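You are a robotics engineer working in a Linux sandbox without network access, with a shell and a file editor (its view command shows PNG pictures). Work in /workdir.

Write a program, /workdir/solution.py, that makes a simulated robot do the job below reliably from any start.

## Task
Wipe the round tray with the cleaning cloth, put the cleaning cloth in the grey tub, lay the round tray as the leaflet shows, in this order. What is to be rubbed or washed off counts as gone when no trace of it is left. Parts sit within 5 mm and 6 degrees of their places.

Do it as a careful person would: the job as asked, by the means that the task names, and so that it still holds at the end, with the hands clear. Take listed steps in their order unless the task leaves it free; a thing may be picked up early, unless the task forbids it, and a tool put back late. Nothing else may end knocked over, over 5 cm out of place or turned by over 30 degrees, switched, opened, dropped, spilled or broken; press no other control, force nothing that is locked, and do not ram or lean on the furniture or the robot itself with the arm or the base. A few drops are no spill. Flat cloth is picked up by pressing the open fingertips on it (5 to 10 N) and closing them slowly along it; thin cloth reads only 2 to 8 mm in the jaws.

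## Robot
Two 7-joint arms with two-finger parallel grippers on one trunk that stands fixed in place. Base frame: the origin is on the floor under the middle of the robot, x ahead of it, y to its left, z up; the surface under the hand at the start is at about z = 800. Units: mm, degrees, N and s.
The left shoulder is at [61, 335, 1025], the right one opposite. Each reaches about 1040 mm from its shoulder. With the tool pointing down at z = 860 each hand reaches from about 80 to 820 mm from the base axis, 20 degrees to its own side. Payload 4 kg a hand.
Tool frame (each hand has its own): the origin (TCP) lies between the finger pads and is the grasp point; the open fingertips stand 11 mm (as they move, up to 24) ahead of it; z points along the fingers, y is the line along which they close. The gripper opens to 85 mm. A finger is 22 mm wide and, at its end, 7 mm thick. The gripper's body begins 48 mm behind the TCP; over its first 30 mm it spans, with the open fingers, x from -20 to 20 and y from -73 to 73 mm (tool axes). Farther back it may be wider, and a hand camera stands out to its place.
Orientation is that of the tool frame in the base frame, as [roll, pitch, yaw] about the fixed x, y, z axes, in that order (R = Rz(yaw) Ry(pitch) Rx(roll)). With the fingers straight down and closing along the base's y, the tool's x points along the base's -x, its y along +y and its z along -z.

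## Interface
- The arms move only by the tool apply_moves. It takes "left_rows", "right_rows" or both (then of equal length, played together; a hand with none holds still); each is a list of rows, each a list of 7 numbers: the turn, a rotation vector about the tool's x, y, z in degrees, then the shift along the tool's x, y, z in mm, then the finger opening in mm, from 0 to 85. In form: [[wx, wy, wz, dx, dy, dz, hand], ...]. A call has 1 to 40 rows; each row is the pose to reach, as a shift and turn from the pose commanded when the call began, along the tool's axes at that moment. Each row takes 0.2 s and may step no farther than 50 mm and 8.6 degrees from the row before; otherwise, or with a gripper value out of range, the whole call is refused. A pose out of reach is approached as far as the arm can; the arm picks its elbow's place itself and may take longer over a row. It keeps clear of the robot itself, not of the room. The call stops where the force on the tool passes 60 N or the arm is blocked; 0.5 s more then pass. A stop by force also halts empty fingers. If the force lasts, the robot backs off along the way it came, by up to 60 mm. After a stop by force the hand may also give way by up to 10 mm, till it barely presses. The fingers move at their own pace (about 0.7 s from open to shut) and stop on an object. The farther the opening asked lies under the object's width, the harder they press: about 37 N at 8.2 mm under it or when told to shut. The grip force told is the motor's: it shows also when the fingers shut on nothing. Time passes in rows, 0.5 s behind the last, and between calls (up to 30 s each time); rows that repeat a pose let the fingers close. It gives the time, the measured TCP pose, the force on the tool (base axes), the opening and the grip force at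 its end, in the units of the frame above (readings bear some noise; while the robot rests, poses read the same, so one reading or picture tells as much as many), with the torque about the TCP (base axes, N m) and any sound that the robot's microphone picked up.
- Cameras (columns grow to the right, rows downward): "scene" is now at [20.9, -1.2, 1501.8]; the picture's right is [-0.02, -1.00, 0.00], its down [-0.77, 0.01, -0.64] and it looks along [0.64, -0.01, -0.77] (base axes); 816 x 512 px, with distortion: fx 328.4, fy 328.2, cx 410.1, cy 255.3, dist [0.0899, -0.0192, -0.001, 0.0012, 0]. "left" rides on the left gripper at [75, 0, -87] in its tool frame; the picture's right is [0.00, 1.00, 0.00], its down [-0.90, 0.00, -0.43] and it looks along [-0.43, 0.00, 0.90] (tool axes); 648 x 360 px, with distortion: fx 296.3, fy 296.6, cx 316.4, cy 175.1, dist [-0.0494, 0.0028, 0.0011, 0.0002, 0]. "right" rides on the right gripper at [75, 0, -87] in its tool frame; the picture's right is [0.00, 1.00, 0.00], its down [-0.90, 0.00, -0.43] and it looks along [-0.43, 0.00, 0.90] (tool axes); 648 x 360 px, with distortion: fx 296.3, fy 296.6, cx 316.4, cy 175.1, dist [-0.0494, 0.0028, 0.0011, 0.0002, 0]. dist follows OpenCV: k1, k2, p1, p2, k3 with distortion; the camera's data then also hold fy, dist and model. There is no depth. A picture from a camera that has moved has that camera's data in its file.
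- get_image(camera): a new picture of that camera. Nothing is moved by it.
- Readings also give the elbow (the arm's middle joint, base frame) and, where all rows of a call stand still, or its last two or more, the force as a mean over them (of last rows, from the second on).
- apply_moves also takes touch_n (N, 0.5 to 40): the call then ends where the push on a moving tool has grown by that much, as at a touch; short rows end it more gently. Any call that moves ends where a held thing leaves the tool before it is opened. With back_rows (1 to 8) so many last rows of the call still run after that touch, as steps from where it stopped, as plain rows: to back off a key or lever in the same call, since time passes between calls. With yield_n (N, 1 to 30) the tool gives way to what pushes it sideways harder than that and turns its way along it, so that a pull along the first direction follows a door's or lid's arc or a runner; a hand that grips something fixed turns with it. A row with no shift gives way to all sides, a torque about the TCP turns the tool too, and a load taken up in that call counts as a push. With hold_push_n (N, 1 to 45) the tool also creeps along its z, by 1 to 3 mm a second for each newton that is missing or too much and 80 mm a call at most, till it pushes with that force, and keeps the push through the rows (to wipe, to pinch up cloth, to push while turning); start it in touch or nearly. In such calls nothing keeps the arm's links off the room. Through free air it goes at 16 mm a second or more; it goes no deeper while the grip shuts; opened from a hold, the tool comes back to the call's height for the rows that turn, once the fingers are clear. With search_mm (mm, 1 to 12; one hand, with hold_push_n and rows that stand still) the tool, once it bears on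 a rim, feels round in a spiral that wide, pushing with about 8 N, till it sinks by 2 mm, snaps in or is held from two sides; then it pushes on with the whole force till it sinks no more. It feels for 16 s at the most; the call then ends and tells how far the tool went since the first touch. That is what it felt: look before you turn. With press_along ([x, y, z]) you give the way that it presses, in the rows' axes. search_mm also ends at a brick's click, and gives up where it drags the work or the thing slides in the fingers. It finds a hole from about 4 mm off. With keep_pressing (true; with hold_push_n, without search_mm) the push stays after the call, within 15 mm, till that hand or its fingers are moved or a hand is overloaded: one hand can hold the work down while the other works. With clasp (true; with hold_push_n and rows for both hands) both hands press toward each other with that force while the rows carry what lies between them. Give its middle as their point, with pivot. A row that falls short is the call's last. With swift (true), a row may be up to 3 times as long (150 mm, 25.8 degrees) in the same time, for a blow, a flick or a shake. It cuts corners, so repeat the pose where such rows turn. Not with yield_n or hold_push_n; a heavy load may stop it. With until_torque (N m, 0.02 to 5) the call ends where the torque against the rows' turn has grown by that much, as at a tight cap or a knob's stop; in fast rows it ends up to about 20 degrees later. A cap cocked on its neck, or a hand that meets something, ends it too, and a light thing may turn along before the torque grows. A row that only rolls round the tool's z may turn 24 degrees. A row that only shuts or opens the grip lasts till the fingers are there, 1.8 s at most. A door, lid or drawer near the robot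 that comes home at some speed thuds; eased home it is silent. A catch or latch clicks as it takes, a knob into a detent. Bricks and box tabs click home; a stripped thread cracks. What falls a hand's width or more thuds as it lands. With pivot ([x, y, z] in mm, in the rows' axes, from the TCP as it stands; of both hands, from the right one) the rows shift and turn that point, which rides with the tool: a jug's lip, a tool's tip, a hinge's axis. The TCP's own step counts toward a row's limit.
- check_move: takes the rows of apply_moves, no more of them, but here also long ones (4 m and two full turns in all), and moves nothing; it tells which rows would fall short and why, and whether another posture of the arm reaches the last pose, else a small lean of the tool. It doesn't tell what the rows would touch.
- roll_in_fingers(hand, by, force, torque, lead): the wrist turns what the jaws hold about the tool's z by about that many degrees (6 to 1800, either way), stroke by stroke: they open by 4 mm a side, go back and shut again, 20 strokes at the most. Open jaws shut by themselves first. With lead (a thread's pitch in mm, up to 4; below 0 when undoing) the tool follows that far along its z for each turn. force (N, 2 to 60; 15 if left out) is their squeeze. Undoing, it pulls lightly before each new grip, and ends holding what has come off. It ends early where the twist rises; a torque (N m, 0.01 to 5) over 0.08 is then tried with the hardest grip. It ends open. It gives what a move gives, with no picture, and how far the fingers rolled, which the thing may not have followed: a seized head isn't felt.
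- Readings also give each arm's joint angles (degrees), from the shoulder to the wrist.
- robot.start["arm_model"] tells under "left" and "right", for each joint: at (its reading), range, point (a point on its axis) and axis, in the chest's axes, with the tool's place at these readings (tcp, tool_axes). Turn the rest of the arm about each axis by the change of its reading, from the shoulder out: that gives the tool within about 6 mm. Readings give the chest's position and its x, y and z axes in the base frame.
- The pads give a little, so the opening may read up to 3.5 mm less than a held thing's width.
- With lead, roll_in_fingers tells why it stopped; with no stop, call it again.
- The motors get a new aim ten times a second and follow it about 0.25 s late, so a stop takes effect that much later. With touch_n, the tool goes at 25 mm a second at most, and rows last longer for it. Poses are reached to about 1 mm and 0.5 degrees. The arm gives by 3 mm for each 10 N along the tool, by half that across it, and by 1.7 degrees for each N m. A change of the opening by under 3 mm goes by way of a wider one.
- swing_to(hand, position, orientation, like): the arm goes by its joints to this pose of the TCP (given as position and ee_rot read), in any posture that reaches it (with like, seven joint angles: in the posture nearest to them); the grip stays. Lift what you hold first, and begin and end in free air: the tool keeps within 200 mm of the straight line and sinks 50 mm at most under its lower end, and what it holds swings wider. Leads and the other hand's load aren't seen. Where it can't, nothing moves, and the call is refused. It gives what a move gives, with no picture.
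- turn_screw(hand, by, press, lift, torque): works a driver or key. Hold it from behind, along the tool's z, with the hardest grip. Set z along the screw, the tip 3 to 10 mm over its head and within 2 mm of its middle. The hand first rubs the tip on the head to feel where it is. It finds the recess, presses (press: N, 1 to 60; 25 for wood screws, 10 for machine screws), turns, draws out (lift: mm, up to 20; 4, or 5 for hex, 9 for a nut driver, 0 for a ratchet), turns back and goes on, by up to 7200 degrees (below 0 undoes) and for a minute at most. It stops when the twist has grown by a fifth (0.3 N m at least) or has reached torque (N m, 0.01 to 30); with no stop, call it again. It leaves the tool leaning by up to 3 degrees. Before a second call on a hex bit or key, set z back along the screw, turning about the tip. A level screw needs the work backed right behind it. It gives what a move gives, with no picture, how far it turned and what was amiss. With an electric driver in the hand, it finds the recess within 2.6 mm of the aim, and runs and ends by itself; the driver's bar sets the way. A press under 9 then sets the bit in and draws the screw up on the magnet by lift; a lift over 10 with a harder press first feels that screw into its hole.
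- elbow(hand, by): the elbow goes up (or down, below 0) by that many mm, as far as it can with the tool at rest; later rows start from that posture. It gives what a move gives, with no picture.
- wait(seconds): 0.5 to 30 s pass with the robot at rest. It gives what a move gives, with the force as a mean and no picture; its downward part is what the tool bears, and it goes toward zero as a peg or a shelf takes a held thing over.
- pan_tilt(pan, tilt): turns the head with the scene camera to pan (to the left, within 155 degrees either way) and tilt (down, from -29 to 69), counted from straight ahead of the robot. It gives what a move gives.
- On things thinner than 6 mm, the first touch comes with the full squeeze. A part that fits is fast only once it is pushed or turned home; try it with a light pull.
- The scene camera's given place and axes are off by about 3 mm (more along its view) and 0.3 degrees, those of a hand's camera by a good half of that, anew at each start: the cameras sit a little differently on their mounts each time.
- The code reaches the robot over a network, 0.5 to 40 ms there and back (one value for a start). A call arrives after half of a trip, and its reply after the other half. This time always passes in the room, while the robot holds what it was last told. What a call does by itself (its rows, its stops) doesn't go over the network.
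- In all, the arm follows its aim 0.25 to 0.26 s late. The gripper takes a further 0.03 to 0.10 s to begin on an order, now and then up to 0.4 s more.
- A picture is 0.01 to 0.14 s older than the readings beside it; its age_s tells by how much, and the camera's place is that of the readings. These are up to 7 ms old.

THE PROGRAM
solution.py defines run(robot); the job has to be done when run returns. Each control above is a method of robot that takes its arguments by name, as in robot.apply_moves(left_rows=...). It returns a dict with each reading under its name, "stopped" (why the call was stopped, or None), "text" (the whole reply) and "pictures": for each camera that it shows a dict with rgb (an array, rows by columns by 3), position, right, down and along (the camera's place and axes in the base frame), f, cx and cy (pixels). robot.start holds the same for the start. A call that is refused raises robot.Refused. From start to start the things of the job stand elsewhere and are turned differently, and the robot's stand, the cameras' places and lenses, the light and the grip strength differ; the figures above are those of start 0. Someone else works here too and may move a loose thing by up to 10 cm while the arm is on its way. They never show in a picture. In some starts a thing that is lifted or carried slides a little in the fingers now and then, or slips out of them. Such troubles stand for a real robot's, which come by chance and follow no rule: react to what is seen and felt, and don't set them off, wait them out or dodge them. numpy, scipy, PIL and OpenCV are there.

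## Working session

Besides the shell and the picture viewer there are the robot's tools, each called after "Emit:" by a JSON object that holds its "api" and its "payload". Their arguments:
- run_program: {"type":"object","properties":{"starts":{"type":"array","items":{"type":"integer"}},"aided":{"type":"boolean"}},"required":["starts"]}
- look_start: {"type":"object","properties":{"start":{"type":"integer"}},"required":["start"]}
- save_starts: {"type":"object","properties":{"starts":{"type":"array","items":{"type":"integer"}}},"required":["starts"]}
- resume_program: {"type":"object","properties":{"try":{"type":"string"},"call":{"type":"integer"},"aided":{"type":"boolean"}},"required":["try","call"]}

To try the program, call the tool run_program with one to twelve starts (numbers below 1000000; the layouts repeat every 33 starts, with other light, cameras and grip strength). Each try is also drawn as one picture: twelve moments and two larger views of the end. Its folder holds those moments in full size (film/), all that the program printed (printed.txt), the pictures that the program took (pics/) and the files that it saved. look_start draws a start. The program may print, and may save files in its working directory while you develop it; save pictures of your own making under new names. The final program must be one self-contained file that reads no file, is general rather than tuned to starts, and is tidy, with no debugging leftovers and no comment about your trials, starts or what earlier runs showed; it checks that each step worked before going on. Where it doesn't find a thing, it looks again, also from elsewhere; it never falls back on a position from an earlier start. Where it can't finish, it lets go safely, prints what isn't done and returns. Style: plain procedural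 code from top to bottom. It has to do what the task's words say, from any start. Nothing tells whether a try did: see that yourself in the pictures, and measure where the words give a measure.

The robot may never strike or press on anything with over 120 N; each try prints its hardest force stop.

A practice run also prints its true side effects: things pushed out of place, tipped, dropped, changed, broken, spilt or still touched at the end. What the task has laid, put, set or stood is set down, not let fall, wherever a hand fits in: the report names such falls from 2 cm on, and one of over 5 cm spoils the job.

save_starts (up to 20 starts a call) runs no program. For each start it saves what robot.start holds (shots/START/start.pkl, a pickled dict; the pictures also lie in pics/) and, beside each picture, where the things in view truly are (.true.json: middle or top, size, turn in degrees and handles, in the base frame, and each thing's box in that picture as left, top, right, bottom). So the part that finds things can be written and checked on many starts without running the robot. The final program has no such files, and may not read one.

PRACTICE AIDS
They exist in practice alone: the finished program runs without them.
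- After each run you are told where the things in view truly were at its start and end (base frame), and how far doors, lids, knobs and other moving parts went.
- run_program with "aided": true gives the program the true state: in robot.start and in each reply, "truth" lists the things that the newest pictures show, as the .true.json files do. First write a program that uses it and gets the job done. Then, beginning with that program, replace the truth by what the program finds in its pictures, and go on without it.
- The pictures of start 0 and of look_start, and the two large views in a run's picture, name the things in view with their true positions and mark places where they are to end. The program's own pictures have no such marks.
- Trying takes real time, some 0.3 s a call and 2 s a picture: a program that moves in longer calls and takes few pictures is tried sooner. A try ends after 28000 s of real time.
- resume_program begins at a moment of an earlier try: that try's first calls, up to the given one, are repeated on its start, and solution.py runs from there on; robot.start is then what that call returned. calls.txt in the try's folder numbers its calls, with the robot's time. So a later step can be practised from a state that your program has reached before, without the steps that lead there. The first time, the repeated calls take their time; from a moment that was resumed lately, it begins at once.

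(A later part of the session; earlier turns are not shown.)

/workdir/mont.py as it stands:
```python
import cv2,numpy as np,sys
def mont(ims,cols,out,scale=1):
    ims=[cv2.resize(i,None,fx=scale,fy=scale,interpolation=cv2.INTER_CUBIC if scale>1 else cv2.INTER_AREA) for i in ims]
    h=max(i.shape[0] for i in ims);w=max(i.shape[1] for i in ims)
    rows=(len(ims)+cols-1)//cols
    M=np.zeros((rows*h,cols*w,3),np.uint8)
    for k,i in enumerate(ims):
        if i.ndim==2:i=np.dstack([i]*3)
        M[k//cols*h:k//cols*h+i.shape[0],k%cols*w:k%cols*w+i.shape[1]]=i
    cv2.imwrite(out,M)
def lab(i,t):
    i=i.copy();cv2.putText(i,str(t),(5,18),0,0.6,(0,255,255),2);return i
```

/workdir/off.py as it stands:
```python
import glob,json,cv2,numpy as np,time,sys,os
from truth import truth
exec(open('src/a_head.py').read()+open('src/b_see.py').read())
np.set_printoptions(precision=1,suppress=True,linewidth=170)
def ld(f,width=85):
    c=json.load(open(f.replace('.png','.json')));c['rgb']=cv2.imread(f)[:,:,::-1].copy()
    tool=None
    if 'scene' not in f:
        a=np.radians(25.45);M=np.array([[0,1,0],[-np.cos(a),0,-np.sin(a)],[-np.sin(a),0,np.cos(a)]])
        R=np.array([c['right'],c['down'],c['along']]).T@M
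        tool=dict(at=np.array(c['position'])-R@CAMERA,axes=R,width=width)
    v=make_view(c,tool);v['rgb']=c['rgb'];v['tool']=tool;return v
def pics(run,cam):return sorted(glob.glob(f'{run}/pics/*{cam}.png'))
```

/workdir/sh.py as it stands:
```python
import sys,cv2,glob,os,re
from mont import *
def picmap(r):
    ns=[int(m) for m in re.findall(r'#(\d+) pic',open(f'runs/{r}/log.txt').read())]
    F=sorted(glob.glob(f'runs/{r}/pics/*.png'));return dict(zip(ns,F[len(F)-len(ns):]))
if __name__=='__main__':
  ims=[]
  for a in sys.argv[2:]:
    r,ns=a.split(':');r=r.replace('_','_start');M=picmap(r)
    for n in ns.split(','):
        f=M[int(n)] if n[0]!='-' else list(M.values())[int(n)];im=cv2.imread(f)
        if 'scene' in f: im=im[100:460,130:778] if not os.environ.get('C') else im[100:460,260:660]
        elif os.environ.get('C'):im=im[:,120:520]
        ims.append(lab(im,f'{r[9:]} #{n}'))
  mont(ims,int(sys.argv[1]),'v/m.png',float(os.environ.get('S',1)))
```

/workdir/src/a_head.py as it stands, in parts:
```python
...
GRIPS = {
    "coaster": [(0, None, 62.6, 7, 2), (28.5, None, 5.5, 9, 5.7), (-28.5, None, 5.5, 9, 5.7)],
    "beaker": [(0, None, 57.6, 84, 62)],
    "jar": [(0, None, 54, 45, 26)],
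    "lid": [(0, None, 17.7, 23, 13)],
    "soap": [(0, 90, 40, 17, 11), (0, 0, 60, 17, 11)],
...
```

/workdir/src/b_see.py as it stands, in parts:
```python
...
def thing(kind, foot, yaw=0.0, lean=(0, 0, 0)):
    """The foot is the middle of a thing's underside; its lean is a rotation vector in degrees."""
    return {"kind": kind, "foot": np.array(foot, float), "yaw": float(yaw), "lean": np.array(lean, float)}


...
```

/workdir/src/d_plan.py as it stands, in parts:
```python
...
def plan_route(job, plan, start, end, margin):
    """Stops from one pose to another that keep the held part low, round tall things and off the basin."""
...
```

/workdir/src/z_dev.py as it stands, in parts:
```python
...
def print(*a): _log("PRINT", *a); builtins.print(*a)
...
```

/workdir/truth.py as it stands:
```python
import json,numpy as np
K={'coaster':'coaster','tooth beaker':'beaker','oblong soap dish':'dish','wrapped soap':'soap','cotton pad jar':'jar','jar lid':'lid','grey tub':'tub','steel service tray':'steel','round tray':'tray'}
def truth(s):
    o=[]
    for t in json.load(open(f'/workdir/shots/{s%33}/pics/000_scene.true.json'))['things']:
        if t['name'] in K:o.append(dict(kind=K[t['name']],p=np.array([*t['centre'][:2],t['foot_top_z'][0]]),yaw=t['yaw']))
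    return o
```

```bash
cd /workdir && awk '$1>=640 && $1<=740' runs/016_start215/log.txt | cut -c1-260 | grep -v CONF | head -120
```

```text
 642.1   #367 r n9 [405.6 252.1 938.1] w 84.7 f [ 0.1  0.1 -0.1] q [-106  -45 -145   69  -33   55   23] 
 642.1   #368 pic right
 642.1 confirm <lid [439.3 303.4 804. ] y0.0 s0.75> . => 0.98
 642.1 look_closely <lid [439.3 303.4 804. ] y0.0 s0.75> => True
 642.1 confirm <soap [523.  246.1 800. ] y-28.2 s0.67> . => 0.87
 642.1 confirm <lid [439.3 303.4 804. ] y0.0 s0.75> . => 0.97
 642.1 confirm <soap [523.  246.1 800. ] y-28.2 s0.67> . => 0.85
 642.1 confirm <beaker [347.4 266.1 804. ] y0.0 s0.64> . => 0.88
 642.1 all_there . => True
 645.1   #369 r n5 [435.7 300.8 883.5] w 35.7 f [ 0.1  0.3 -0.1] q [-109  -60 -142   47  -33   66    4] 
 645.1   #370 pic right
 645.1 confirm <lid [439.4 303.  804. ] y0.0 s0.75> . => 0.94
 645.1 confirm <lid [439.4 303.  804. ] y0.0 s0.75> . => 0.94
 645.1 confirm <soap [522.5 245.9 800. ] y-27.8 s0.67> . => 0.79
 645.1 all_there . => True
 647.0   #371 r n1 touch_n=4 [438.2 300.6 870.7] w 35.7 f [0.5 0.8 0.3] q [-110  -60 -143   47  -34   65    5] 
 647.7   #372 r n1 touch_n=6 [436.2 298.6 869.3] w 35.7 f [ 0.9 -0.7  0.2] q [-109  -60 -144   48  -32   64    4] 
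 648.6   #373 r n1 touch_n=6 [436.7 300.1 869.4] w 35.7 f [-0.2 -0.3  0.4] q [-110  -60 -145   48  -32   64    4] 
 650.2   #374 r n1 touch_n=4 [436.6 300.6 843.7] w 35.7 f [ 0.1 -0.1  0.4] q [-110  -62 -145   49  -33   62    5] 
 651.7   #375 r n3 [436.8 300.7 844.4] w 17.6 f [ 0.   0.7 -0.3] q [-110  -62 -145   49  -33   62    5] 
 651.7 pick_up <plan right <lid [439.4 303.  804. ] y0.0 s0.75>->[ 643.  -100.3  857.7] w17.7 take[436.8 300.7 844.4  48.2  14.6] put[ 639.1 -102.   896.7   24.    15. ] c14.8 wide35.7> => True
 652.6   #376 r n2 [435.7 300.3 855.4] w 17.6 f [-0.4 -0.3 -0.2] q [-109  -61 -144   48  -33   63    4] 
 654.9   #377 r n7 [469.6 196.5 868.2] w 17.6 f [-0.7  0.1 -0.5] q [-111  -52 -143   69  -34   55   12] 
 657.0   #378 r n8 [543.6  53.3 885.2] w 27.1 f [ 0.  -0.2 -0.3] q [-122  -44 -142   81  -36   50   23] 
 657.0 DROP lid 15 24 [543.6  53.3 885.2]
 657.0 set_down <plan right <lid [439.4 303.  804. ] y0.0 s0.75>->[ 643.  -100.3  857.7] w17.7 take[436.8 300.7 844.4  48.2  14.6] put[ 639.1 -102.   896.7   24.    15. ] c14.8 wide35.7> => False
 657.0 put_back right => None
 658.5   #379 r n3 [543.5  54.1 885.1] w 36.5 f [ 0.1 -0.4  0.3] q [-122  -45 -142   81  -35   50   22] 
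 659.7   #380 r n3 [543.3  54.9 924.4] w 36.5 f [-0.3  0.  -0.7] q [-121  -42 -139   78  -33   56   20] 
 660.5   #381 r n1 [544.2  53.7 941.3] w 36.5 f [0.9 0.2 0.1] q [-122  -41 -140   76  -32   58   19] 
 661.7   #382 r n3 [496.   17.  992.1] w 84.6 f [ 0.1 -1.   0.6] q [-116  -28 -137   90  -30   51   26] 
 661.7   #383 pic right
 663.0   #384 r n3 [500.1  32.9 938.7] w 84.6 f [ 0.3  0.2 -0.4] q [-118  -33 -141   93  -33   45   30] 
 663.0   #385 pic right
 663.0 confirm <lid [548.   73.7 800. ] y0.0 s0.94> . => 0.95
 663.0 look_closely <lid [548.   73.7 800. ] y0.0 s0.94> => True
 663.0   TRUTH lid[548.0, 75.0, 815.0]t0
 663.0 find_again right <lid [548.   73.7 800. ] y0.0 s0.94> [543.6  53.3 800. ] => True
 665.0   #386 r n6 [ 639.2  -73.6 1027.2] w 84.6 f [-0.3  0.3  1.1] q [-135  -37 -135   70  -34   64   24] 
 665.0   #387 pic right
 665.0 follow <tray [693.5 -45.7 800. ] y-0.0 s0.87 lean[-0.  0.]> . => <tray [693.5 -44.8 800. ] y0.0 s0.96 lean[-0. -0.]>
 665.0 confirm <coaster [744.2 -90.4 805. ] y-90.0 s0.95> . => 0.96
 665.0 confirm <jar [642.8 -99.4 805. ] y-90.0 s0.80> . => 0.97
 665.0 confirm <coaster [744.6   1.3 805. ] y-90.0 s0.69> . => 0.93
 665.0 confirm <dish [642.2  -3.1 805. ] y-90.3 s0.81> . => 0.96
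 665.0 inspect_tray . => True
 665.0 transfer <plan right <lid [548.   73.7 800. ] y0.0 s0.94>->[ 643.  -100.3  857.7] w17.7 take[433.9 301.4 843.   48.   15. ] put[ 639.1 -102.   896.7   24.    15. ] c16.0 wide35.7> => True
 665.0 plan_next [<lid [ 643.  -100.3  857.7] y-90.0> <beaker [744.  -91.1 810. ] y-90.0> <beaker [744.2   0.5 810. ] y-90.0>] [<lid [548.   73.7 800. ] y0.0 s0.94> <soap [523.  246.1 800. ] y-28.2 s0.67> <beaker [348.2 265.9 804. ] y0.0 s0.64>] => <plan right
 669.2   #388 r n10 [ 319.9  153.9 1093. ] w 84.6 f [ 0.   0.2 -0.4] q [ -83  -37 -120   62  -18   84  -46] 
 669.2   #389 pic right
 669.2 confirm <beaker [348.8 265.7 804. ] y0.0 s0.64> . => 0.87
 669.2 confirm <beaker [453.3  93.8 804. ] y0.0 s0.53> . => 0.92
 669.2 all_there . => True
 671.7   #390 r n7 [505.3  38.8 945.5] w 84.6 f [0.7 0.2 0.8] q [-120  -32 -143   91  -32   46   28] 
 671.7   #391 pic right
 671.7 confirm <lid [548.4  74.  800. ] y0.0 s0.94> . => 0.95
 671.7 look_closely <lid [548.4  74.  800. ] y0.0 s0.94> => True
 671.7 confirm <lid [548.4  74.  800. ] y0.0 s0.94> . => 0.95
 671.7 confirm <beaker [452.4  94.2 804. ] y0.0 s0.53> . => 0.92
 671.7 all_there . => True
 676.4   #392 r n11 [549.7  70.9 879.5] w 35.8 f [-0.1 -1.4 -0.1] q [-126  -57 -135   54  -37   80  -30] 
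 676.4   #393 pic right
 676.4 confirm <lid [548.   74.2 800. ] y0.0 s0.94> . => 0.77
 676.4 confirm <lid [548.   74.2 800. ] y0.0 s0.94> . => 0.76
 676.4 all_there . => True
 678.0   #394 r n1 touch_n=4 [548.2  75.2 861.9] w 35.8 f [-0.4  0.8 -0.4] q [-126  -59 -135   55  -38   79  -30] 
 679.5   #395 r n1 touch_n=4 [547.5  72.7 836.7] w 35.8 f [0.3 0.2 3. ] q [-125  -60 -135   58  -39   75  -29] 
 680.2   #396 r n1 touch_n=6 [548.3  74.1 837.1] w 35.8 f [ 0.6 -1.2  2.7] q [-126  -61 -135   56  -39   76  -29] 
 682.0   #397 r n3 [548.4  76.  838.4] w 17.6 f [-0.1  0.2  4.7] q [-126  -60 -135   57  -39   76  -29] 
 682.0 pick_up <plan right <lid [548.   74.2 800. ] y0.0 s0.94>->[ 643.  -100.3  857.7] w17.7 take[548.4  76.  838.4 -11.8  -0.2] put[ 643.  -100.3  894.7   24.     0. ] c12.7 wide35.7> => True
 682.9   #398 r n2 [546.7  76.1 847.7] w 17.6 f [ 0.1  0.5 -0.2] q [-126  -60 -135   55  -39   78  -30] 
 687.1   #399 r n17 [ 642.6 -100.1  913.4] w 17.6 f [ 0.  -0.1  0. ] q [-146  -53 -142   54  -30   81   20] 
 687.1   #400 pic right
 687.1   EXP <lid [ 643.4 -101.8  875. ] y35.6> lid err [ 0.4 -1.8 -0.5] tilt 0 FIT lid err [ 0.6 -1.4 -0.5] tilt 0 SLID [ 0.3  0.4 -0. ] 0.0
 687.1 held_part <plan right <lid [548.   74.2 800. ] y0.0 s0.94>->[ 643.  -100.3  857.7] w17.7 take[548.4  76.  838.4 -11.8  -0.2] put[ 643.  -100.3  894.7   24.     0. ] c12.7 wide35.7> 0.00 => <lid [ 643.6 -101.4  875. ] y35.6>
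 688.0   #401 r n1 touch_n=6 [641.2 -99.  908.7] w 17.6 f [-0.2 -1.  -0.7] q [-146  -53 -142   55  -30   80   20] 
 690.0   #402 r n8 touch_n=3 [642.9 -98.7 896.4] w 17.6 f [-1.4  0.4  1.2] q [-146  -54 -142   55  -31   79   21] stopped in row 7 (right hand): TOUCH
 690.0   SEAT lid [0.9 0.3 0.3] True
 690.0 set_down <plan right <lid [ 643.9 -100.   857.7] y-90.0 s0.94>->[ 643.  -100.3  857.7] w17.7 take[548.4  76.  838.4 -11.8  -0.2] put[ 643.  -100.3  894.7   24.     0. ] c12.7 wide35.7> => True
 691.5   #403 r n3 [642.9 -98.8 896.3] w 35.2 f [-0.4 -0.6 -0.2] q [-146  -54 -142   55  -31   79   21] 
 692.7   #404 r n3 [643.4 -98.6 935.4] w 35.2 f [-0.7  0.2  0.8] q [-146  -52 -141   51  -31   84   20] 
 694.1   #405 r n4 [ 586.2 -122.9  984. ] w 84.8 f [ 0.3 -1.1  0.7] q [-133  -30 -136   89  -31   51   28] 
 694.1   #406 pic right
 694.1 confirm <lid [644.2 -98.8 857.7] y-90.0 s0.94> . => 0.96
 695.4   #407 r n3 [ 569.1 -193.4  986.9] w 84.8 f [-0.7 -0.2 -0.3] q [-136  -25 -133   96  -30   49   28] 
 695.4   #408 pic right
 696.7   #409 r n4 [523.2 -84.4 984.2] w 84.8 f [ 0.1  0.6 -0.5] q [-125  -24 -137   97  -28   48   27] 
 696.7   #410 pic right
 696.7   LEAN <lid [644.2 -98.8 857.7] y-90.0 s0.94> lid err [ 0.2 -0.8  0.2] tilt 0
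 696.7 measure_lean right <lid [644.2 -98.8 857.7] y-90.0 s0.94> . => None
 696.7 look_closely <lid [644.2 -98.8 857.7] y-90.0 s0.94> => True
 696.7 follow <tray [693.5 -45.7 800. ] y-0.0 s0.87 lean[-0.  0.]> . => <tray [693.2 -46.  800. ] y-0.0 s0.99 lean[0. 0.]>
 696.7 confirm <lid [644.2 -98.8 857.7] y-90.0 s0.94> . => 0.97
 696.7 confirm <dish [642.8  -3.7 805. ] y-90.2 s0.81> . => 0.92
 696.7 inspect_tray . => True
 696.7 transfer <plan right <lid [644.2 -98.8 857.7] y-90.0 s0.94>->[ 643.  -100.3  857.7] w17.7 take[548.   73.7 837.  -12.    0. ] put[ 643.  -100.3  894.7   24.     0. ] c12.8 wide35.7> => True
 696.7 plan_next [<beaker [744.  -91.1 810. ] y-90.0> <beaker [744.2   0.5 810. ] y-90.0> <soap [642.5  -4.3 810. ] y-90.0>] [<soap [523.  246.1 800. ] y-28.2 s0.67> <beaker [348.2 265.9 804. ] y0.0 s0.64> <beaker [452.7  93.6 804. ] y0.0 s0.53>] => <plan righ
 702.0   #411 r n9 [ 324.7  154.9 1093.6] w 84.8 f [ 0.8 -0.2  0.4] q [ -84  -36 -122   62  -17   83  -47] 
 702.0   #412 pic right
 702.0 confirm <beaker [348.7 265.5 804. ] y0.0 s0.64> . => 0.87
 702.0 confirm <beaker [452.9  93.5 804. ] y0.0 s0.53> . => 0.94
 702.0 all_there . => True
 704.8   #413 r n10 [324.1 212.6 942.3] w 84.8 f [ 0.2 -0.5  0. ] q [-101  -34 -150   86  -26   46   23] 
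 704.8   #414 pic right
 704.8 confirm <beaker [348.2 266.4 804. ] y0.0 s0.64> . => 0.98
 704.8 look_closely <beaker [348.2 266.4 804. ] y0.0 s0.64> => True
 704.8 confirm <soap [523.7 246.5 800. ] y-29.0 s0.67> . => 0.80
 704.8 confirm <beaker [348.2 266.4 804. ] y0.0 s0.64> . => 0.99
 704.8 all_there . => True
 706.8   #415 r n4 [347.4 266.2 937.1] w 76.1 f [ 0.5 -0.2  0. ] q [-102  -45 -148   65  -26   61   14] 
 706.8   #416 pic right
 706.8 confirm <beaker [347.5 265.7 804. ] y0.0 s0.64> . => 0.92
 706.8 confirm <soap [522.9 245.3 800. ] y-29.3 s0.67> . => 0.86
 706.8 confirm <beaker [347.5 265.7 804. ] y0.0 s0.64> . => 0.98
 706.8 all_there . => True
 708.6   #417 r n1 touch_n=4 [347.8 265.1 921.4] w 76.1 f [-0.1 -0.6 -0.2] q [-103  -46 -150   67  -26   58   13] 
 710.5   #418 r n1 touch_n=4 [345.  265.3 888.8] w 76.1 f [-0.6  0.2  0.7] q [-102  -48 -150   70  -27   54   15] 
 711.3   #419 r n1 touch_n=6 [347.8 266.2 888.2] w 76.1 f [ 0.1  0.1 -1. ] q [-103  -48 -150   70  -28   53   15] 
 712.8   #420 r n3 [347.7 266.2 889. ] w 57.4 f [ 0.4 -0.1  0.1] q [-103  -48 -150   70  -28   54   15] 
 712.8 pick_up <plan right <beaker [347.5 265.7 804. ] y0.0 s0.64>->[744.  -91.1 810. ] w57.6 take[347.7 266.2 889.   59.9  15.2] put[744.1 -91.  893.6  24.   15. ] c30.0 wide75.6> => True
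```

```bash
cd /workdir && awk '$1>=712 && $1<=790' runs/016_start215/log.txt | cut -c1-230 | grep -v CONF | head -70
```

```text
 712.8   #420 r n3 [347.7 266.2 889. ] w 57.4 f [ 0.4 -0.1  0.1] q [-103  -48 -150   70  -28   54   15] 
 712.8 pick_up <plan right <beaker [347.5 265.7 804. ] y0.0 s0.64>->[744.  -91.1 810. ] w57.6 take[347.7 266.2 889.   59.9  15.2] put[744.1 -91.  893.6  24.   15. ] c30.0 wide75.6> => True
 713.7   #421 r n2 [347.9 266.9 900.8] w 57.4 f [ 0.4  0.2 -2.2] q [-103  -47 -149   68  -27   56   14] 
 717.4   #422 r n13 [558.7 156.  905.3] w 56.5 f [-4.8  0.1  2.1] q [-125  -52 -147   58  -31   62   19] 
 719.6   #423 r n8 [692.5  57.4 927.3] w 66.6 f [ 0.   0.2 -0.5] q [-141  -58 -145   40  -33   73   17] 
 719.6 DROP beaker 21 29 [692.5  57.4 927.3]
 719.6 set_down <plan right <beaker [347.5 265.7 804. ] y0.0 s0.64>->[744.  -91.1 810. ] w57.6 take[347.7 266.2 889.   59.9  15.2] put[744.1 -91.  893.6  24.   15. ] c30.0 wide75.6> => False
 719.6 put_back right => None
 721.0   #424 r n3 [692.5  57.4 927.8] w 75.7 f [-0.2  0.1 -0.5] q [-141  -58 -145   40  -33   73   17] 
 722.1   #425 r n3 [692.1  58.7 969.1] w 75.7 f [-1.  -0.3 -1.5] q [-142  -57 -147   33  -31   79   14] 
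 723.5   #426 r n3 [641.8  24.4 991.2] w 85.1 f [ 0.2 -0.1  0. ] q [-133  -44 -140   62  -34   63   22] 
 723.5   #427 pic right
 725.1   #428 r n4 [531.1  36.2 976.8] w 85.1 f [ 0.3 -0.1  0.2] q [-121  -33 -140   84  -32   52   27] 
 725.1   #429 pic right
 725.1 confirm <beaker [578.5  75.4 850. ] y0.0 s0.39> . => 0
 727.2   #430 r n8 [575.1  16.  978.4] w 85.1 f [-0.4 -1.   0.9] q [-141  -42 -147   66  -42   75   85] 
 727.2   #431 pic right
 727.2 confirm <beaker [578.5  75.4 850. ] y0.0 s0.39> . => 0
 730.8   #432 r n15 [519.1  87.7 979.7] w 85.1 f [ 0.4 -0.1  0.4] q [-102  -53 -110   66  -38   73  -32] 
 730.8   #433 pic right
 730.8 confirm <beaker [578.5  75.4 850. ] y0.0 s0.39> . => 0
 730.8 look_closely <beaker [578.5  75.4 850. ] y0.0 s0.39> => False
 730.8   TRUTH beaker[699.0, 22.0, 831.0]t87 beaker[553.0, 77.0, 848.0]t0 soap[716.0, 277.0, 688.0]t169
 730.8 find_again right <beaker [578.5  75.4 850. ] y0.0 s0.39> [692.5  57.4 800. ] => False
 732.8   #434 r n6 [ 639.1  -70.1 1028.1] w 85.1 f [-1.  -0.1 -0.2] q [-132  -39 -128   69  -39   67   27] 
 732.8   #435 pic right
 732.8 follow <tray [693.5 -45.7 800. ] y-0.0 s0.87 lean[-0.  0.]> . => <tray [697.1 -50.9 800. ] y0.0 s0.96 lean[0. 0.]>
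 734.1   #436 r n2 [ 638.5  -70.4 1027.3] w 85.1 f [-0.3 -0.6  1. ] q [-132  -39 -128   69  -39   67   27] 
 734.1   #437 pic right
 734.1 follow <tray [693.5 -45.7 800. ] y-0.0 s0.87 lean[-0.  0.]> . => <tray [697.  -51.2 800. ] y0.0 s0.96 lean[ 0. -0.]>
 735.8   #438 r n4 [ 590.9 -123.9  937.2] w 85.1 f [-0.4 -0.3 -0.6] q [-130  -36 -129   93  -44   49   38] 
 735.8   #439 pic right
 737.1   #440 r n4 [681.6 -75.  941.5] w 85.1 f [-0.7 -0.6 -0.1] q [-137  -47 -132   70  -45   60   30] 
 737.1   #441 pic right
 738.5   #442 r n4 [593.1 -36.3 941.3] w 85.1 f [ 0.4  1.2 -0.6] q [-126  -40 -131   85  -43   52   34] 
 738.5   #443 pic right
 738.5   MEAS <tray [696.8 -51.2 800. ] y0.0 s0.89 lean[-0.  0.]> tray err [ 0.8 -0.2 -0. ] tilt 0
 738.5 measure_tray => None
 740.0   #444 r n4 [ 639.7  -77.2 1027.9] w 85.1 f [0.3 0.2 0.4] q [-132  -39 -126   69  -40   68   28] 
 740.0   #445 pic right
 740.0 confirm <coaster [747.9 -96.4 805. ] y-90.0 s0.95> . => 0.97
 740.0 confirm <coaster [757.2  -6.8 805. ] y-90.0 s0.69> . => 0.78
 741.7   #446 r n4 [693.4 -29.1 938.5] w 85.1 f [ 0.3  0.5 -0.4] q [-136  -51 -132   62  -45   63   27] 
 741.7   #447 pic right
 741.7 confirm <coaster [758.4  -6.4 805. ] y-90.0 s0.69> . => 0.88
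 741.7 look_closely <coaster [758.4  -6.4 805. ] y-90.0 s0.69> => True
 741.7 confirm <lid [ 647.  -104.1  857.7] y-90.0 s0.94> . => 0.92
 741.7 confirm <dish [645.3 -10.1 805. ] y-89.0 s0.81> . => 0.87
 741.7 inspect_tray . => True
 741.7 transfer <plan right <beaker [578.5  75.4 850. ] y0.0 s0.39>->[744.  -91.1 810. ] w57.6 take[348.3 266.  887.6  60.   15. ] put[744.1 -91.  893.6  24.   15. ] c30.0 wide75.6> => False
 745.5   #448 r n13 [ 400.8 -449.2 1095.4] w 85.1 f [0.5 0.4 0. ] q [-126   12 -111  104    7   64   14] 
 745.5   #449 pic scene
 747.0   #450 l n4 [ 328.2  540.2 1091. ] w 85.2 f [-0.7  1.1  0.1] q [ 26 -16  60 107   4  66  34] 
 747.0   #451 pic left
 750.5   #452 r n15 [ 327.3  151.5 1093.4] w 85.1 f [-0.1  0.8 -0.1] q [ -95  -30 -148   63   -1   81  -57] 
 750.5   #453 pic right
 753.3   #454 r n10 [ 640.3  -80.7 1028.1] w 85.1 f [-0.6 -0.2 -0.2] q [-144  -33 -152   70  -21   60   17] 
 753.3   #455 pic right
 760.4   #456 l n4 [ 328.7  638.8 1122.2] w 85.2 f [ 0.6 -0.1 -0.7] q [ 52 -18  93  91   6  74  43] 
 763.9   #457 r n11 [ 403.4 -448.2 1095.1] w 85.1 f [0.3 0.7 0. ] q [-149    6 -126  104   -3   64   25] 
 763.9   #458 pic scene
 765.4   #459 l n4 [ 286.   542.4 1096.4] w 85.2 f [-0.9 -0.7 -0.1] q [ 20 -22  54 109   8  70  32] 
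 765.4   #460 pic left
 769.4   #461 r n13 [ 284.6   53.8 1092.2] w 85.1 f [0.4 0.  0. ] q [ -88  -15 -148   85    8   73  -63] 
 769.4   #462 pic right
 772.7   #463 r n10 [ 643.7  -73.5 1027. ] w 85.1 f [-0.1 -0.2  0.6] q [-141  -35 -147   69  -24   62   18] 
 772.7   #464 pic right
 778.0   #465 l n4 [ 330.2  638.5 1123.9] w 85.2 f [-0.5 -0.8 -0.4] q [ 53 -18  95  90   5  75  44] 
 781.1   #466 r n12 [ 399.3 -450.3 1095.7] w 85.1 f [-0.4  0.  -0.1] q [-150    7 -126  104   -2   64   25] 
 781.1   #467 pic scene
```

```bash
cd /workdir && grep SURVEY runs/016_start215/log.txt | cut -c1-700 | head -8; python sh.py 3 016_215:412,414,416,427,429,431,433,453,462; cat t4.py; sed -n 420,424p runs/016_start215/calls.txt | cut -c1-300
```

```text
  29.9   SURVEY <lid [434.4 305.8 804. ] y0.0 s0.88> <soap [519.9 245.8 800. ] y-31.0 s0.66> <beaker [345.9 262.3 804. ] y0.0 s0.63> <beaker [452.4  92.8 804. ] y0.0 s0.55> <dish [338.4 352.3 804. ] y-92.0 s0.69> <jar [374.4 505.3 800. ] y0.0 s0.54> <coaster [327.9  74.8 804. ] y0.0 s0.69> <coaster [336.9 176.8 804. ] y0.0 s0.58> <steel [386.5 222.7 800. ] y-90.1 s0.67 lean[-0. -0.]> <tub [365.7 -91.4 800. ] y-87.2 s0.55 lean[0. 0.]>
 247.7   SURVEY <coaster [744.3 -90.8 805. ] y-90.0 s0.95> <lid [434.  306.8 804. ] y0.0 s0.87> <soap [521.  246.8 800. ] y-31.0 s0.65> <beaker [347.  266.3 804. ] y0.0 s0.63> <beaker [452.   93.8 804. ] y0.0 s0.55> <dish [338.  351.8 804. ] y-92.0 s0.69> <jar [444.5 185.3 804. ] y0.0 s0.80> <coaster [327.5  77.3 804. ] y0.0 s0.70> <steel [385.9 224.6 800. ] y-90.2 s0.66 lean[-0. -0.]> <tub [364.6 -91.  800. ] y-86.9 s0.61 lean[-0.  0.]>
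 356.7   SURVEY <coaster [744.3 -90.8 805. ] y-90.0 s0.95> <jar [ 642.8 -100.1  805. ] y-90.0 s0.80> <lid [434.  306.8 804. ] y0.0 s0.87> <soap [521.  245.3 800. ] y-31.0 s0.65> <beaker [347.  266.3 804. ] y0.0 s0.60> <beaker [452.   93.8 804. ] y0.0 s0.55> <dish [338.  351.8 804. ] y-92.0 s0.72> <coaster [354.5 116.3 804. ] y0.0 s0.69> <steel [386. 225. 800.] y-90.2 s0.65 lean[-0.  0.]> <tub [364.6 -90.4 800. ] y-87.0 s0.62 lean[0. 0.]>
 522.1   SURVEY <coaster [744.3 -90.8 805. ] y-90.0 s0.95> <jar [ 642.8 -100.1  805. ] y-90.0 s0.80> <coaster [744.5   0.5 805. ] y-90.0 s0.69> <lid [437.  305.3 804. ] y0.0 s0.75> <soap [519.5 246.8 800. ] y-31.0 s0.67> <beaker [347.  266.3 804. ] y0.0 s0.64> <beaker [452.   93.8 804. ] y0.0 s0.53> <dish [402.5 335.3 804. ] y-118.4 s0.55> <steel [385.8 224.8 800. ] y-90.1 s0.64 lean[0. 0.]> <tub [364.7 -90.1 800. ] y-87.1 s0.68 lean[-0. -0.]>
 789.1   SURVEY <coaster [747.6 -96.3 805. ] y-90.0 s0.95> <jar [ 646.1 -105.6  805. ] y-90.0 s0.80> <coaster [758.4  -6.4 805. ] y-90.0 s0.69> <lid [ 647.5 -104.3  857.7] y-90.0 s0.94> <dish [645.4  -9.2 805. ] y-90.1 s0.81> <soap [690.8  41.8 805. ] y-90.6 s0.56> <beaker [552.8  76.3 804. ] y0.0 s0.56> <steel [526.  220.8 800. ] y-106.6 s0.72 lean[ 0. -0.]> <tub [364.8 -89.8 800. ] y-87.2 s0.69 lean[ 0. -0.]>
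 929.4   SURVEY <coaster [747.6 -96.3 805. ] y-90.0 s0.95> <jar [ 646.1 -105.6  805. ] y-90.0 s0.80> <coaster [747.3  -4.9 805. ] y-90.0 s0.84> <lid [ 647.5 -104.3  857.7] y-90.0 s0.94> <dish [636.1 -10.  805. ] y-91.1 s0.81> <soap [685.   37.1 805. ] y-90.8 s0.71> <beaker [552.8  74.8 804. ] y0.0 s0.57> <steel [526.2 221.3 800. ] y-106.4 s0.73 lean[0. 0.]> <tub [365.  -89.4 800. ] y-87.0 s0.69 lean[0. 0.]>
1017.2   SURVEY <coaster [747.6 -96.3 805. ] y-90.0 s0.95> <jar [ 646.1 -105.6  805. ] y-90.0 s0.80> <coaster [747.3  -4.9 805. ] y-90.0 s0.84> <lid [ 647.5 -104.3  857.7] y-90.0 s0.94> <dish [636.1 -10.  805. ] y-91.1 s0.81> <soap [684.5  37.  823. ] y-91.0 s0.38 lean[12.4  0.6]> <beaker [552.8  76.3 804. ] y0.0 s0.57> <steel [526.3 221.9 800. ] y-106.4 s0.69 lean[-0.  0.]> <tub [365.1 -88.9 800. ] y-87.0 s0.68 lean[-0. -0.]>
1098.8   SURVEY <coaster [747.6 -96.3 805. ] y-90.0 s0.95> <jar [ 646.1 -105.6  805. ] y-90.0 s0.80> <coaster [747.3  -4.9 805. ] y-90.0 s0.84> <lid [ 647.5 -104.3  857.7] y-90.0 s0.94> <dish [636.1 -10.  805. ] y-91.1 s0.81> <soap [684.3  37.1 805. ] y-89.7 s0.73> <beaker [552.8  76.3 804. ] y0.0 s0.56> <steel [526.5 221.2 800. ] y-106.5 s0.70 lean[ 0. -0.]> <tub [365.5 -89.8 800. ] y-87.0 s0.68 lean[-0. -0.]>
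from off import *
from multiprocessing import Pool
for n in 'c_move d_plan e_find f_wipe g_lay'.split(): exec(open(f'src/{n}.py').read())
def one(s):
    T=[thing(t['kind'],t['p'],t['yaw']) for t in truth(s)];t0=time.time()
    job={t['kind']:t for t in T if t['kind'] in FLOOR};job['parts']=[dict(t,tries=0) for t in T if t['kind'] in GRIPS];job['failed grips']=[]
    line=f'{s:2d} ';im=np.full((600,900,3),255,np.uint8);c=job['tray']['foot'];H=[]
    px=lambda p:np.c_[720-(p[:,1]-c[1]),150-(p[:,0]-c[0])].astype(np.int32)
    for t in T:cv2.polylines(im,[cv2.convexHull(px(underside(t)))],True,(0,150,0) if t['kind']=='beaker' else (0,0,0),2)
    for n in range(20):
        goals,spare=what_is_left(job)
        if not goals:break
        p=plan_next(job,goals,spare)
        if p is None:line+='FAIL ';break
        fin=any(p['goal'] is g for g in goals)
        R=np.array(plan_route(job,p,raised(p['take'],12),raised(p['put'],20),14));h=R[:,2]-(p['take'][2]-p['part']['foot'][2])-800
        L=np.linalg.norm(np.diff(R[:,:3],axis=0),axis=1)
        for a,b,z in zip(px(R),px(R)[1:],h):cv2.line(im,tuple(a.tolist()),tuple(b.tolist()),(255,0,0) if z<35 else (0,180,255) if z<60 else (0,0,255),3)
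        line+=('' if fin else p['hand'][0].upper()+'>')+p['part']['kind'][:2]+('P' if p['grip'][2]<10 else '')+' t%d c%.0f h%.0f|'%(p['take'][4],p['clear'],h.max())
        H.append((L.sum(),L[h[1:]>60].sum(),len(R)));p['part'].update(p['goal'])
    return line+'%.0fs'%(time.time()-t0),im,H
with Pool(2) as P:R=P.map(one,list(map(int,sys.argv[1:])))
for r in R:print(r[0])
print(np.mean(sum([r[2] for r in R],[]),axis=0))
from mont import *
mont([r[1] for r in R[:9]],3,'v/m.png',0.5)
420 712.8 s apply_moves
421 713.7 s apply_moves
422 717.4 s apply_moves
423 719.6 s apply_moves
424 721.0 s apply_moves
```

View /workdir/v/m.png

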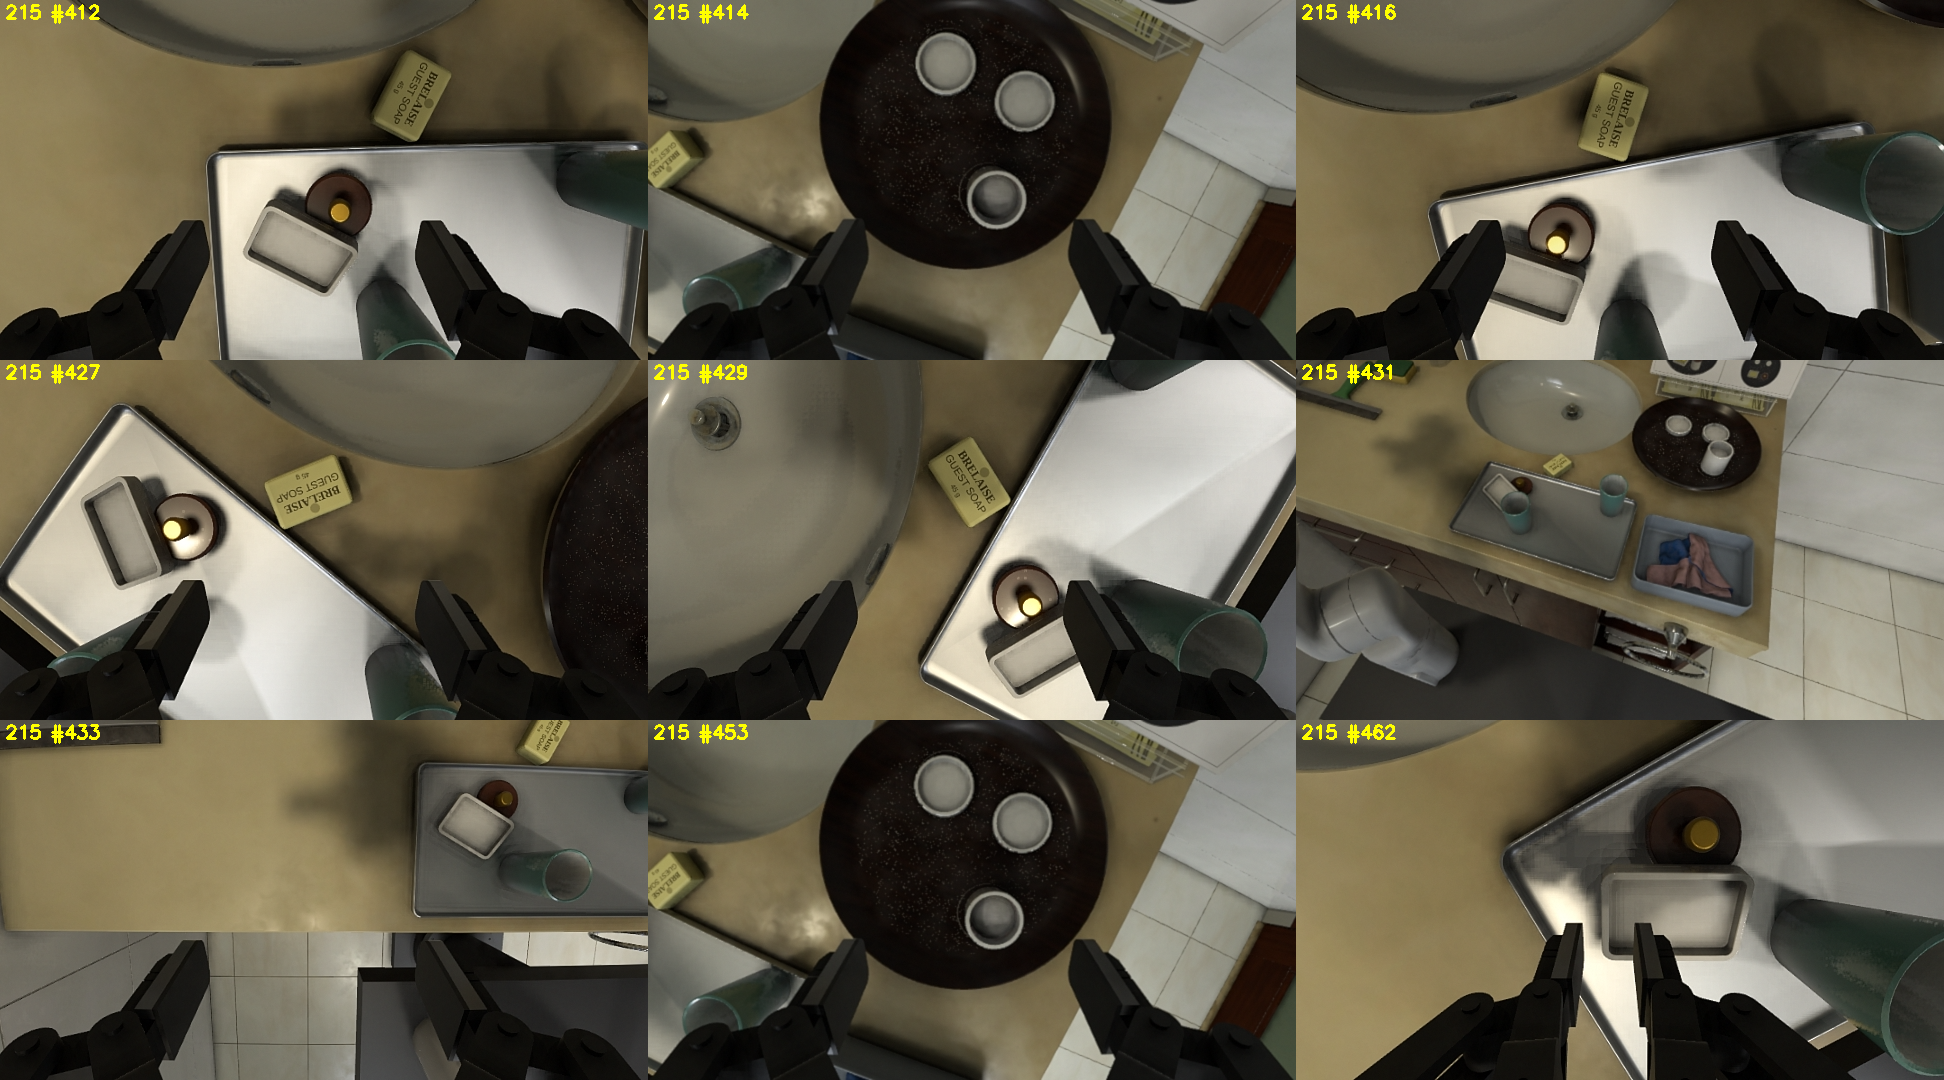

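```bash
cd /workdir && ls runs/016_start215/pics | grep png | wc -l; grep -c " pic " runs/016_start215/log.txt; ls runs/016_start215/pics | grep png | head -8;  ls runs/016_start215/pics | grep png | tail -4; cat runs/016_start215/pics/$(ls runs/016_start215/pics | grep json | tail -1) | head -c 1500; cat runs/016_start215/printed.txt; ls runs/016_start215/film
```

```text
393
390
000_left.png
000_right.png
000_scene.png
007_scene.png
010_right.png
012_scene.png
014_left.png
018_right.png
992_right.png
994_right.png
996_scene.png
998_left.png
{"position": [368.1, 541.2, 1199.9], "right": [0.007, -1.0, -0.003], "down": [-0.9912, -0.0073, 0.1323], "along": [-0.1323, 0.002, -0.9912], "f": 296.3, "cx": 316.4, "cy": 175.1, "fy": 296.6, "dist": [-0.0494, 0.0028, 0.0011, 0.0002, 0], "model": "radial", "age_s": 0.119}Not done: lay the round tray (not in place: dish).
00_0s.png
01_109s.png
02_224s.png
03_514s.png
04_764s.png
05_974s.png
06_1142s.png
07_1315s.png
08_1395s.png
09_1486s.png
10_1570s.png
11_1739s.png
```

```bash
cd /workdir && for r in 015 016; do grep -H "  EXP" runs/${r}_start*/log.txt | sed 's/runs.//; s/.log.txt//' | awk '{print}' | sed -E 's/<([a-z]+) \[[^>]*>//' | cut -c1-170 ; done | awk 'match($0,/err \[[^]]*\]/){s=substr($0,RSTART+5,RLENGTH-6); n=split(s,a," "); if (a[3]>2.5||a[3]<-2.5||a[1]>3||a[1]<-3||a[2]>3||a[2]<-3|| $0 !~ /tilt [0-3] /) print}'
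```

```text
015_start100: 207.6   EXP  dish err [-0.9 -1.1  7. ] tilt 2 dyaw -0.1 FIT dish err [ 0.3 -0.7  1.8] tilt 2 dyaw 0.0 SLID [ 1.2  0.5 -5.3] 0.1
015_start111: 352.1   EXP  dish err [ 0.3 -0.8  6.2] tilt 1 dyaw 179.7 FIT dish err [ 0.4 -0.5  2. ] tilt 1 dyaw 179.7 SLID [ 0.1  0.3 -4.2] 0.0
015_start111: 448.8   EXP  soap err [-0.3 -1.3  3.2] tilt 1 dyaw -0.5 FIT soap err [-0.  -0.5  3.2] tilt 1 dyaw -0.6 SLID [0.2 0.8 0. ] -0.1
015_start111: 452.4   EXP  soap err [ 0.2 -0.4  3.9] tilt 1 dyaw 0.2 FIT soap err [0.3 0.2 3.9] tilt 1 dyaw 0.1 SLID [0.  0.6 0. ] -0.1
015_start113: 381.2   EXP  soap err [0.3 1.2 4.8] tilt 1 dyaw -0.0 FIT soap err [ 0.2 -2.   4.8] tilt 1 dyaw -0.7 SLID [-0.2 -3.2  0. ] -0.7
015_start113: 385.2   EXP  soap err [-0.2  0.9  4.9] tilt 1 dyaw -0.4 FIT soap err [ 0.  -0.4  1.7] tilt 1 dyaw -0.1 SLID [ 0.3 -1.3 -3.2] 0.3
015_start115: 226.8   EXP  dish err [ 0.8 -0.8  3.6] tilt 2 dyaw -0.1 FIT dish err [ 1.  -0.   3.6] tilt 2 dyaw 0.1 SLID [0.2 0.8 0. ] 0.2
015_start115: 231.3   EXP  dish err [ 0.1 -1.7  3.2] tilt 2 dyaw -0.1 FIT dish err [ 0.3 -0.8  3.2] tilt 2 dyaw 0.1 SLID [0.2 0.8 0. ] 0.2
015_start115: 314.6   EXP  lid err [-0.6 -0.1 -1.2] tilt 7 FIT lid err [-0.5 -0.5 -1.2] tilt 7 SLID [ 0.2 -0.3  0. ] 0.0
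015_start115: 359.8   EXP  soap err [0.4 0.2 3.7] tilt 0 dyaw -0.4 FIT soap err [-1.3  7.7  3.7] tilt 0 dyaw -89.8 SLID [-1.7  7.5  0. ] -89.4
015_start117: 312.8   EXP  lid err [-1.8 -3.4  0. ] tilt 0 FIT lid err [-0.4 -0.8 -6.5] tilt 0 SLID [ 1.4  2.6 -6.5] 0.0
015_start117: 817.7   EXP  soap err [ 1.2  0.1 -7.2] tilt 167 dyaw -0.6 FIT soap err [ 0.5  0.4 -7.2] tilt 167 dyaw 0.1 SLID [-0.7  0.3  0. ] 0.7
015_start117: 850.0   EXP  soap err [ 0.1 -1.   0.1] tilt 180 dyaw -0.5 FIT soap err [ 0.3 -0.9  0.1] tilt 180 dyaw -0.6 SLID [0.2 0.1 0. ] -0.1
016_start199: 438.1   EXP  lid err [-6.4 -8.7  2.5] tilt 2 FIT lid err [0.6 1.4 1.7] tilt 2 SLID [ 7.1 10.1 -0.8] 0.0
016_start199: 584.8   EXP  beaker err [-17.7  -9.9   4.5] tilt 4 FIT beaker err [ 2.9 -0.2  2.1] tilt 4 SLID [20.6  9.7 -2.3] 0.0
016_start204: 682.8   EXP  soap err [ 0.3 -3.7 -5.3] tilt 14 dyaw -0.6 FIT soap err [-1.  -4.1 -5.3] tilt 14 dyaw -0.9 SLID [-1.3 -0.4 -0. ] -0.4
016_start204: 715.3   EXP  soap err [ 0.9 -2.  -0.9] tilt 4 dyaw 0.2 FIT soap err [-0.1 -1.7 -0.9] tilt 4 dyaw 0.0 SLID [-1.   0.3  0. ] -0.1
016_start215: 313.2   EXP  coaster err [-1.  -0.2  1.9] tilt 4 FIT coaster err [ 2.5 -1.9  1.9] tilt 4 SLID [ 3.5 -1.7 -0.1] 0.0
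016_start215: 555.7   EXP  dish err [ 7.  -0.5  0.4] tilt 1 dyaw -0.2 FIT dish err [-0.8 -0.4 -0.5] tilt 1 dyaw -0.6 SLID [-7.8  0.1 -0.9] -0.4
016_start226: 427.5   EXP  dish err [-14.5   0.1   2.1] tilt 3 dyaw 0.4 FIT dish err [-0.8  0.4  0. ] tilt 3 dyaw 1.2 SLID [13.7  0.4 -2.1] 0.8
016_start226: 579.0   EXP  lid err [-22.2 -23.    2.1] tilt 20 FIT lid err [-1.  -0.6 -1. ] tilt 20 SLID [21.1 22.4 -3.1] 0.0
016_start226: 582.5   EXP  lid err [-22.3 -23.    2.2] tilt 19 FIT lid err [-2.3 -1.4 -5.9] tilt 19 SLID [20.  21.6 -8.1] 0.0
016_start226: 798.3   EXP  coaster err [-0.7  0.9  4.1] tilt 0 FIT coaster err [-0.8  1.   4.1] tilt 0 SLID [-0.2  0.1 -0. ] 0.0
016_start230: 237.6   EXP  jar err [ 5.9  1.3 -7.9] tilt 22 FIT jar err [ 8.5  2.1 -7.9] tilt 22 SLID [2.6 0.8 0. ] 0.0
```

```bash
cd /workdir && sed -i "s|F=sorted(glob.glob(f'runs/{r}/pics/\*.png'))|F=sorted(glob.glob(f'runs/{r}/pics/*.png'),key=lambda f:int(os.path.basename(f).split('_')[0]))|" sh.py && grep -n "glob" lidset.py off.py | head; S=0.8 python sh.py 3 016_215:412,414,416,427,429,449
```

```text
off.py:1:import glob,json,cv2,numpy as np,time,sys,os
off.py:13:def pics(run,cam):return sorted(glob.glob(f'{run}/pics/*{cam}.png'))
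```

View /workdir/v/m.png

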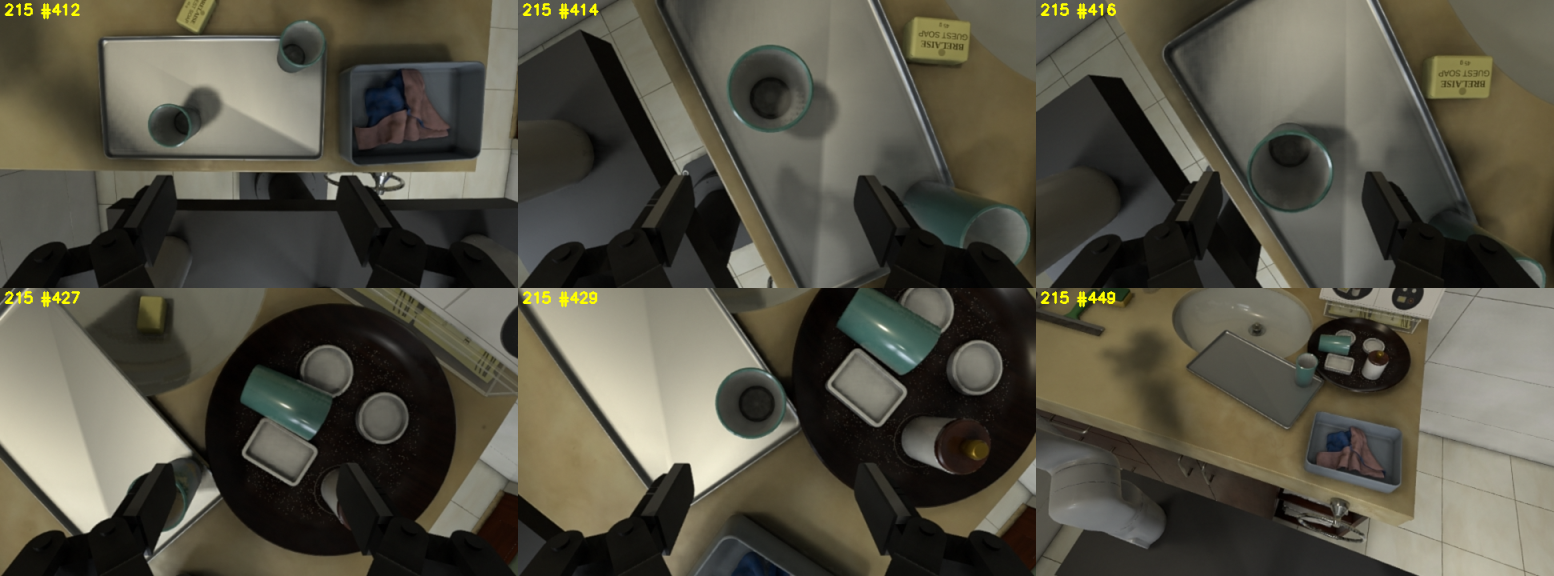

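```bash
cd /workdir && cat > t5.py <<'E'
from off import *
for n in 'c_move d_plan e_find f_wipe g_lay'.split(): exec(open(f'src/{n}.py').read())
np.set_printoptions(precision=1,suppress=True,linewidth=200)
job={'tray':thing('tray',[693.5,-45.7,800]),'steel':thing('steel',[385.8,224.8,800],-90.1),'tub':thing('tub',[364.7,-90.1,800],-87),'failed grips':[]}
b=thing('beaker',[347.5,265.7,804])
job['parts']=[b,thing('soap',[523,246,800],-29),thing('beaker',[452.9,93.5,804]),thing('coaster',[744.2,-90.4,805]),thing('coaster',[744.6,1.3,805]),thing('jar',[642.8,-99.4,805]),thing('lid',[644,-99,857.7]),thing('dish',[642.8,-3.7,805],-90)]
plan={'part':b,'take':np.array([347.7,266.2,889,59.9,15.2]),'grip':GRIPS['beaker'][0],'hand':'right'}
R=plan_route(job,plan,np.array([347.9,266.9,900.8,59.9,15.2]),np.array([744.1,-91,913.6,24,15]),14)
for r in R: print(r, round(r[2]-85,1))
E
python t5.py
```

```text
[347.9 266.9 904.   59.9  15.2] 819.0
[367.  251.9 904.   58.3  15.2] 819.0
[379.  239.9 904.   57.1  15.2] 819.0
[391.  227.9 904.   56.   15.2] 819.0
[403.  215.9 904.   54.8  15.2] 819.0
[415.  203.9 904.   53.7  15.2] 819.0
[427.  191.9 913.   52.6  15.2] 828.0
[451.  179.9 913.   50.8  15.1] 828.0
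[475.  179.9 913.   49.6  15.1] 828.0
[499.  179.9 913.   48.3  15.1] 828.0
[523.  167.9 913.   46.6  15.1] 828.0
[535.  167.9 913.   45.9  15.1] 828.0
[559.  155.9 904.   44.3  15.1] 819.0
[583.  143.9 913.2  42.6  15.1] 828.2
[607.  131.9 929.   41.   15.1] 844.0
[619.  119.9 929.1  39.9  15.1] 844.1
[631.  107.9 929.1  38.8  15.1] 844.1
[643.   95.9 929.1  37.8  15.1] 844.1
[655.   83.9 929.1  36.7  15.1] 844.1
[679.   71.9 929.1  35.3  15.1] 844.1
[691.   59.9 929.   34.2  15.1] 844.0
[703.   35.9 916.9  32.6  15. ] 831.9
[715.   11.9 916.6  30.9  15. ] 831.6
[715.  -12.1 915.4  29.5  15. ] 830.4
[715.  -36.1 915.4  28.2  15. ] 830.4
[727.  -60.1 915.4  26.4  15. ] 830.4
[739.  -84.1 915.4  24.6  15. ] 830.4
[744.1 -91.  915.4  24.   15. ] 830.4
[744.1 -91.  913.6  24.   15. ] 828.6
```

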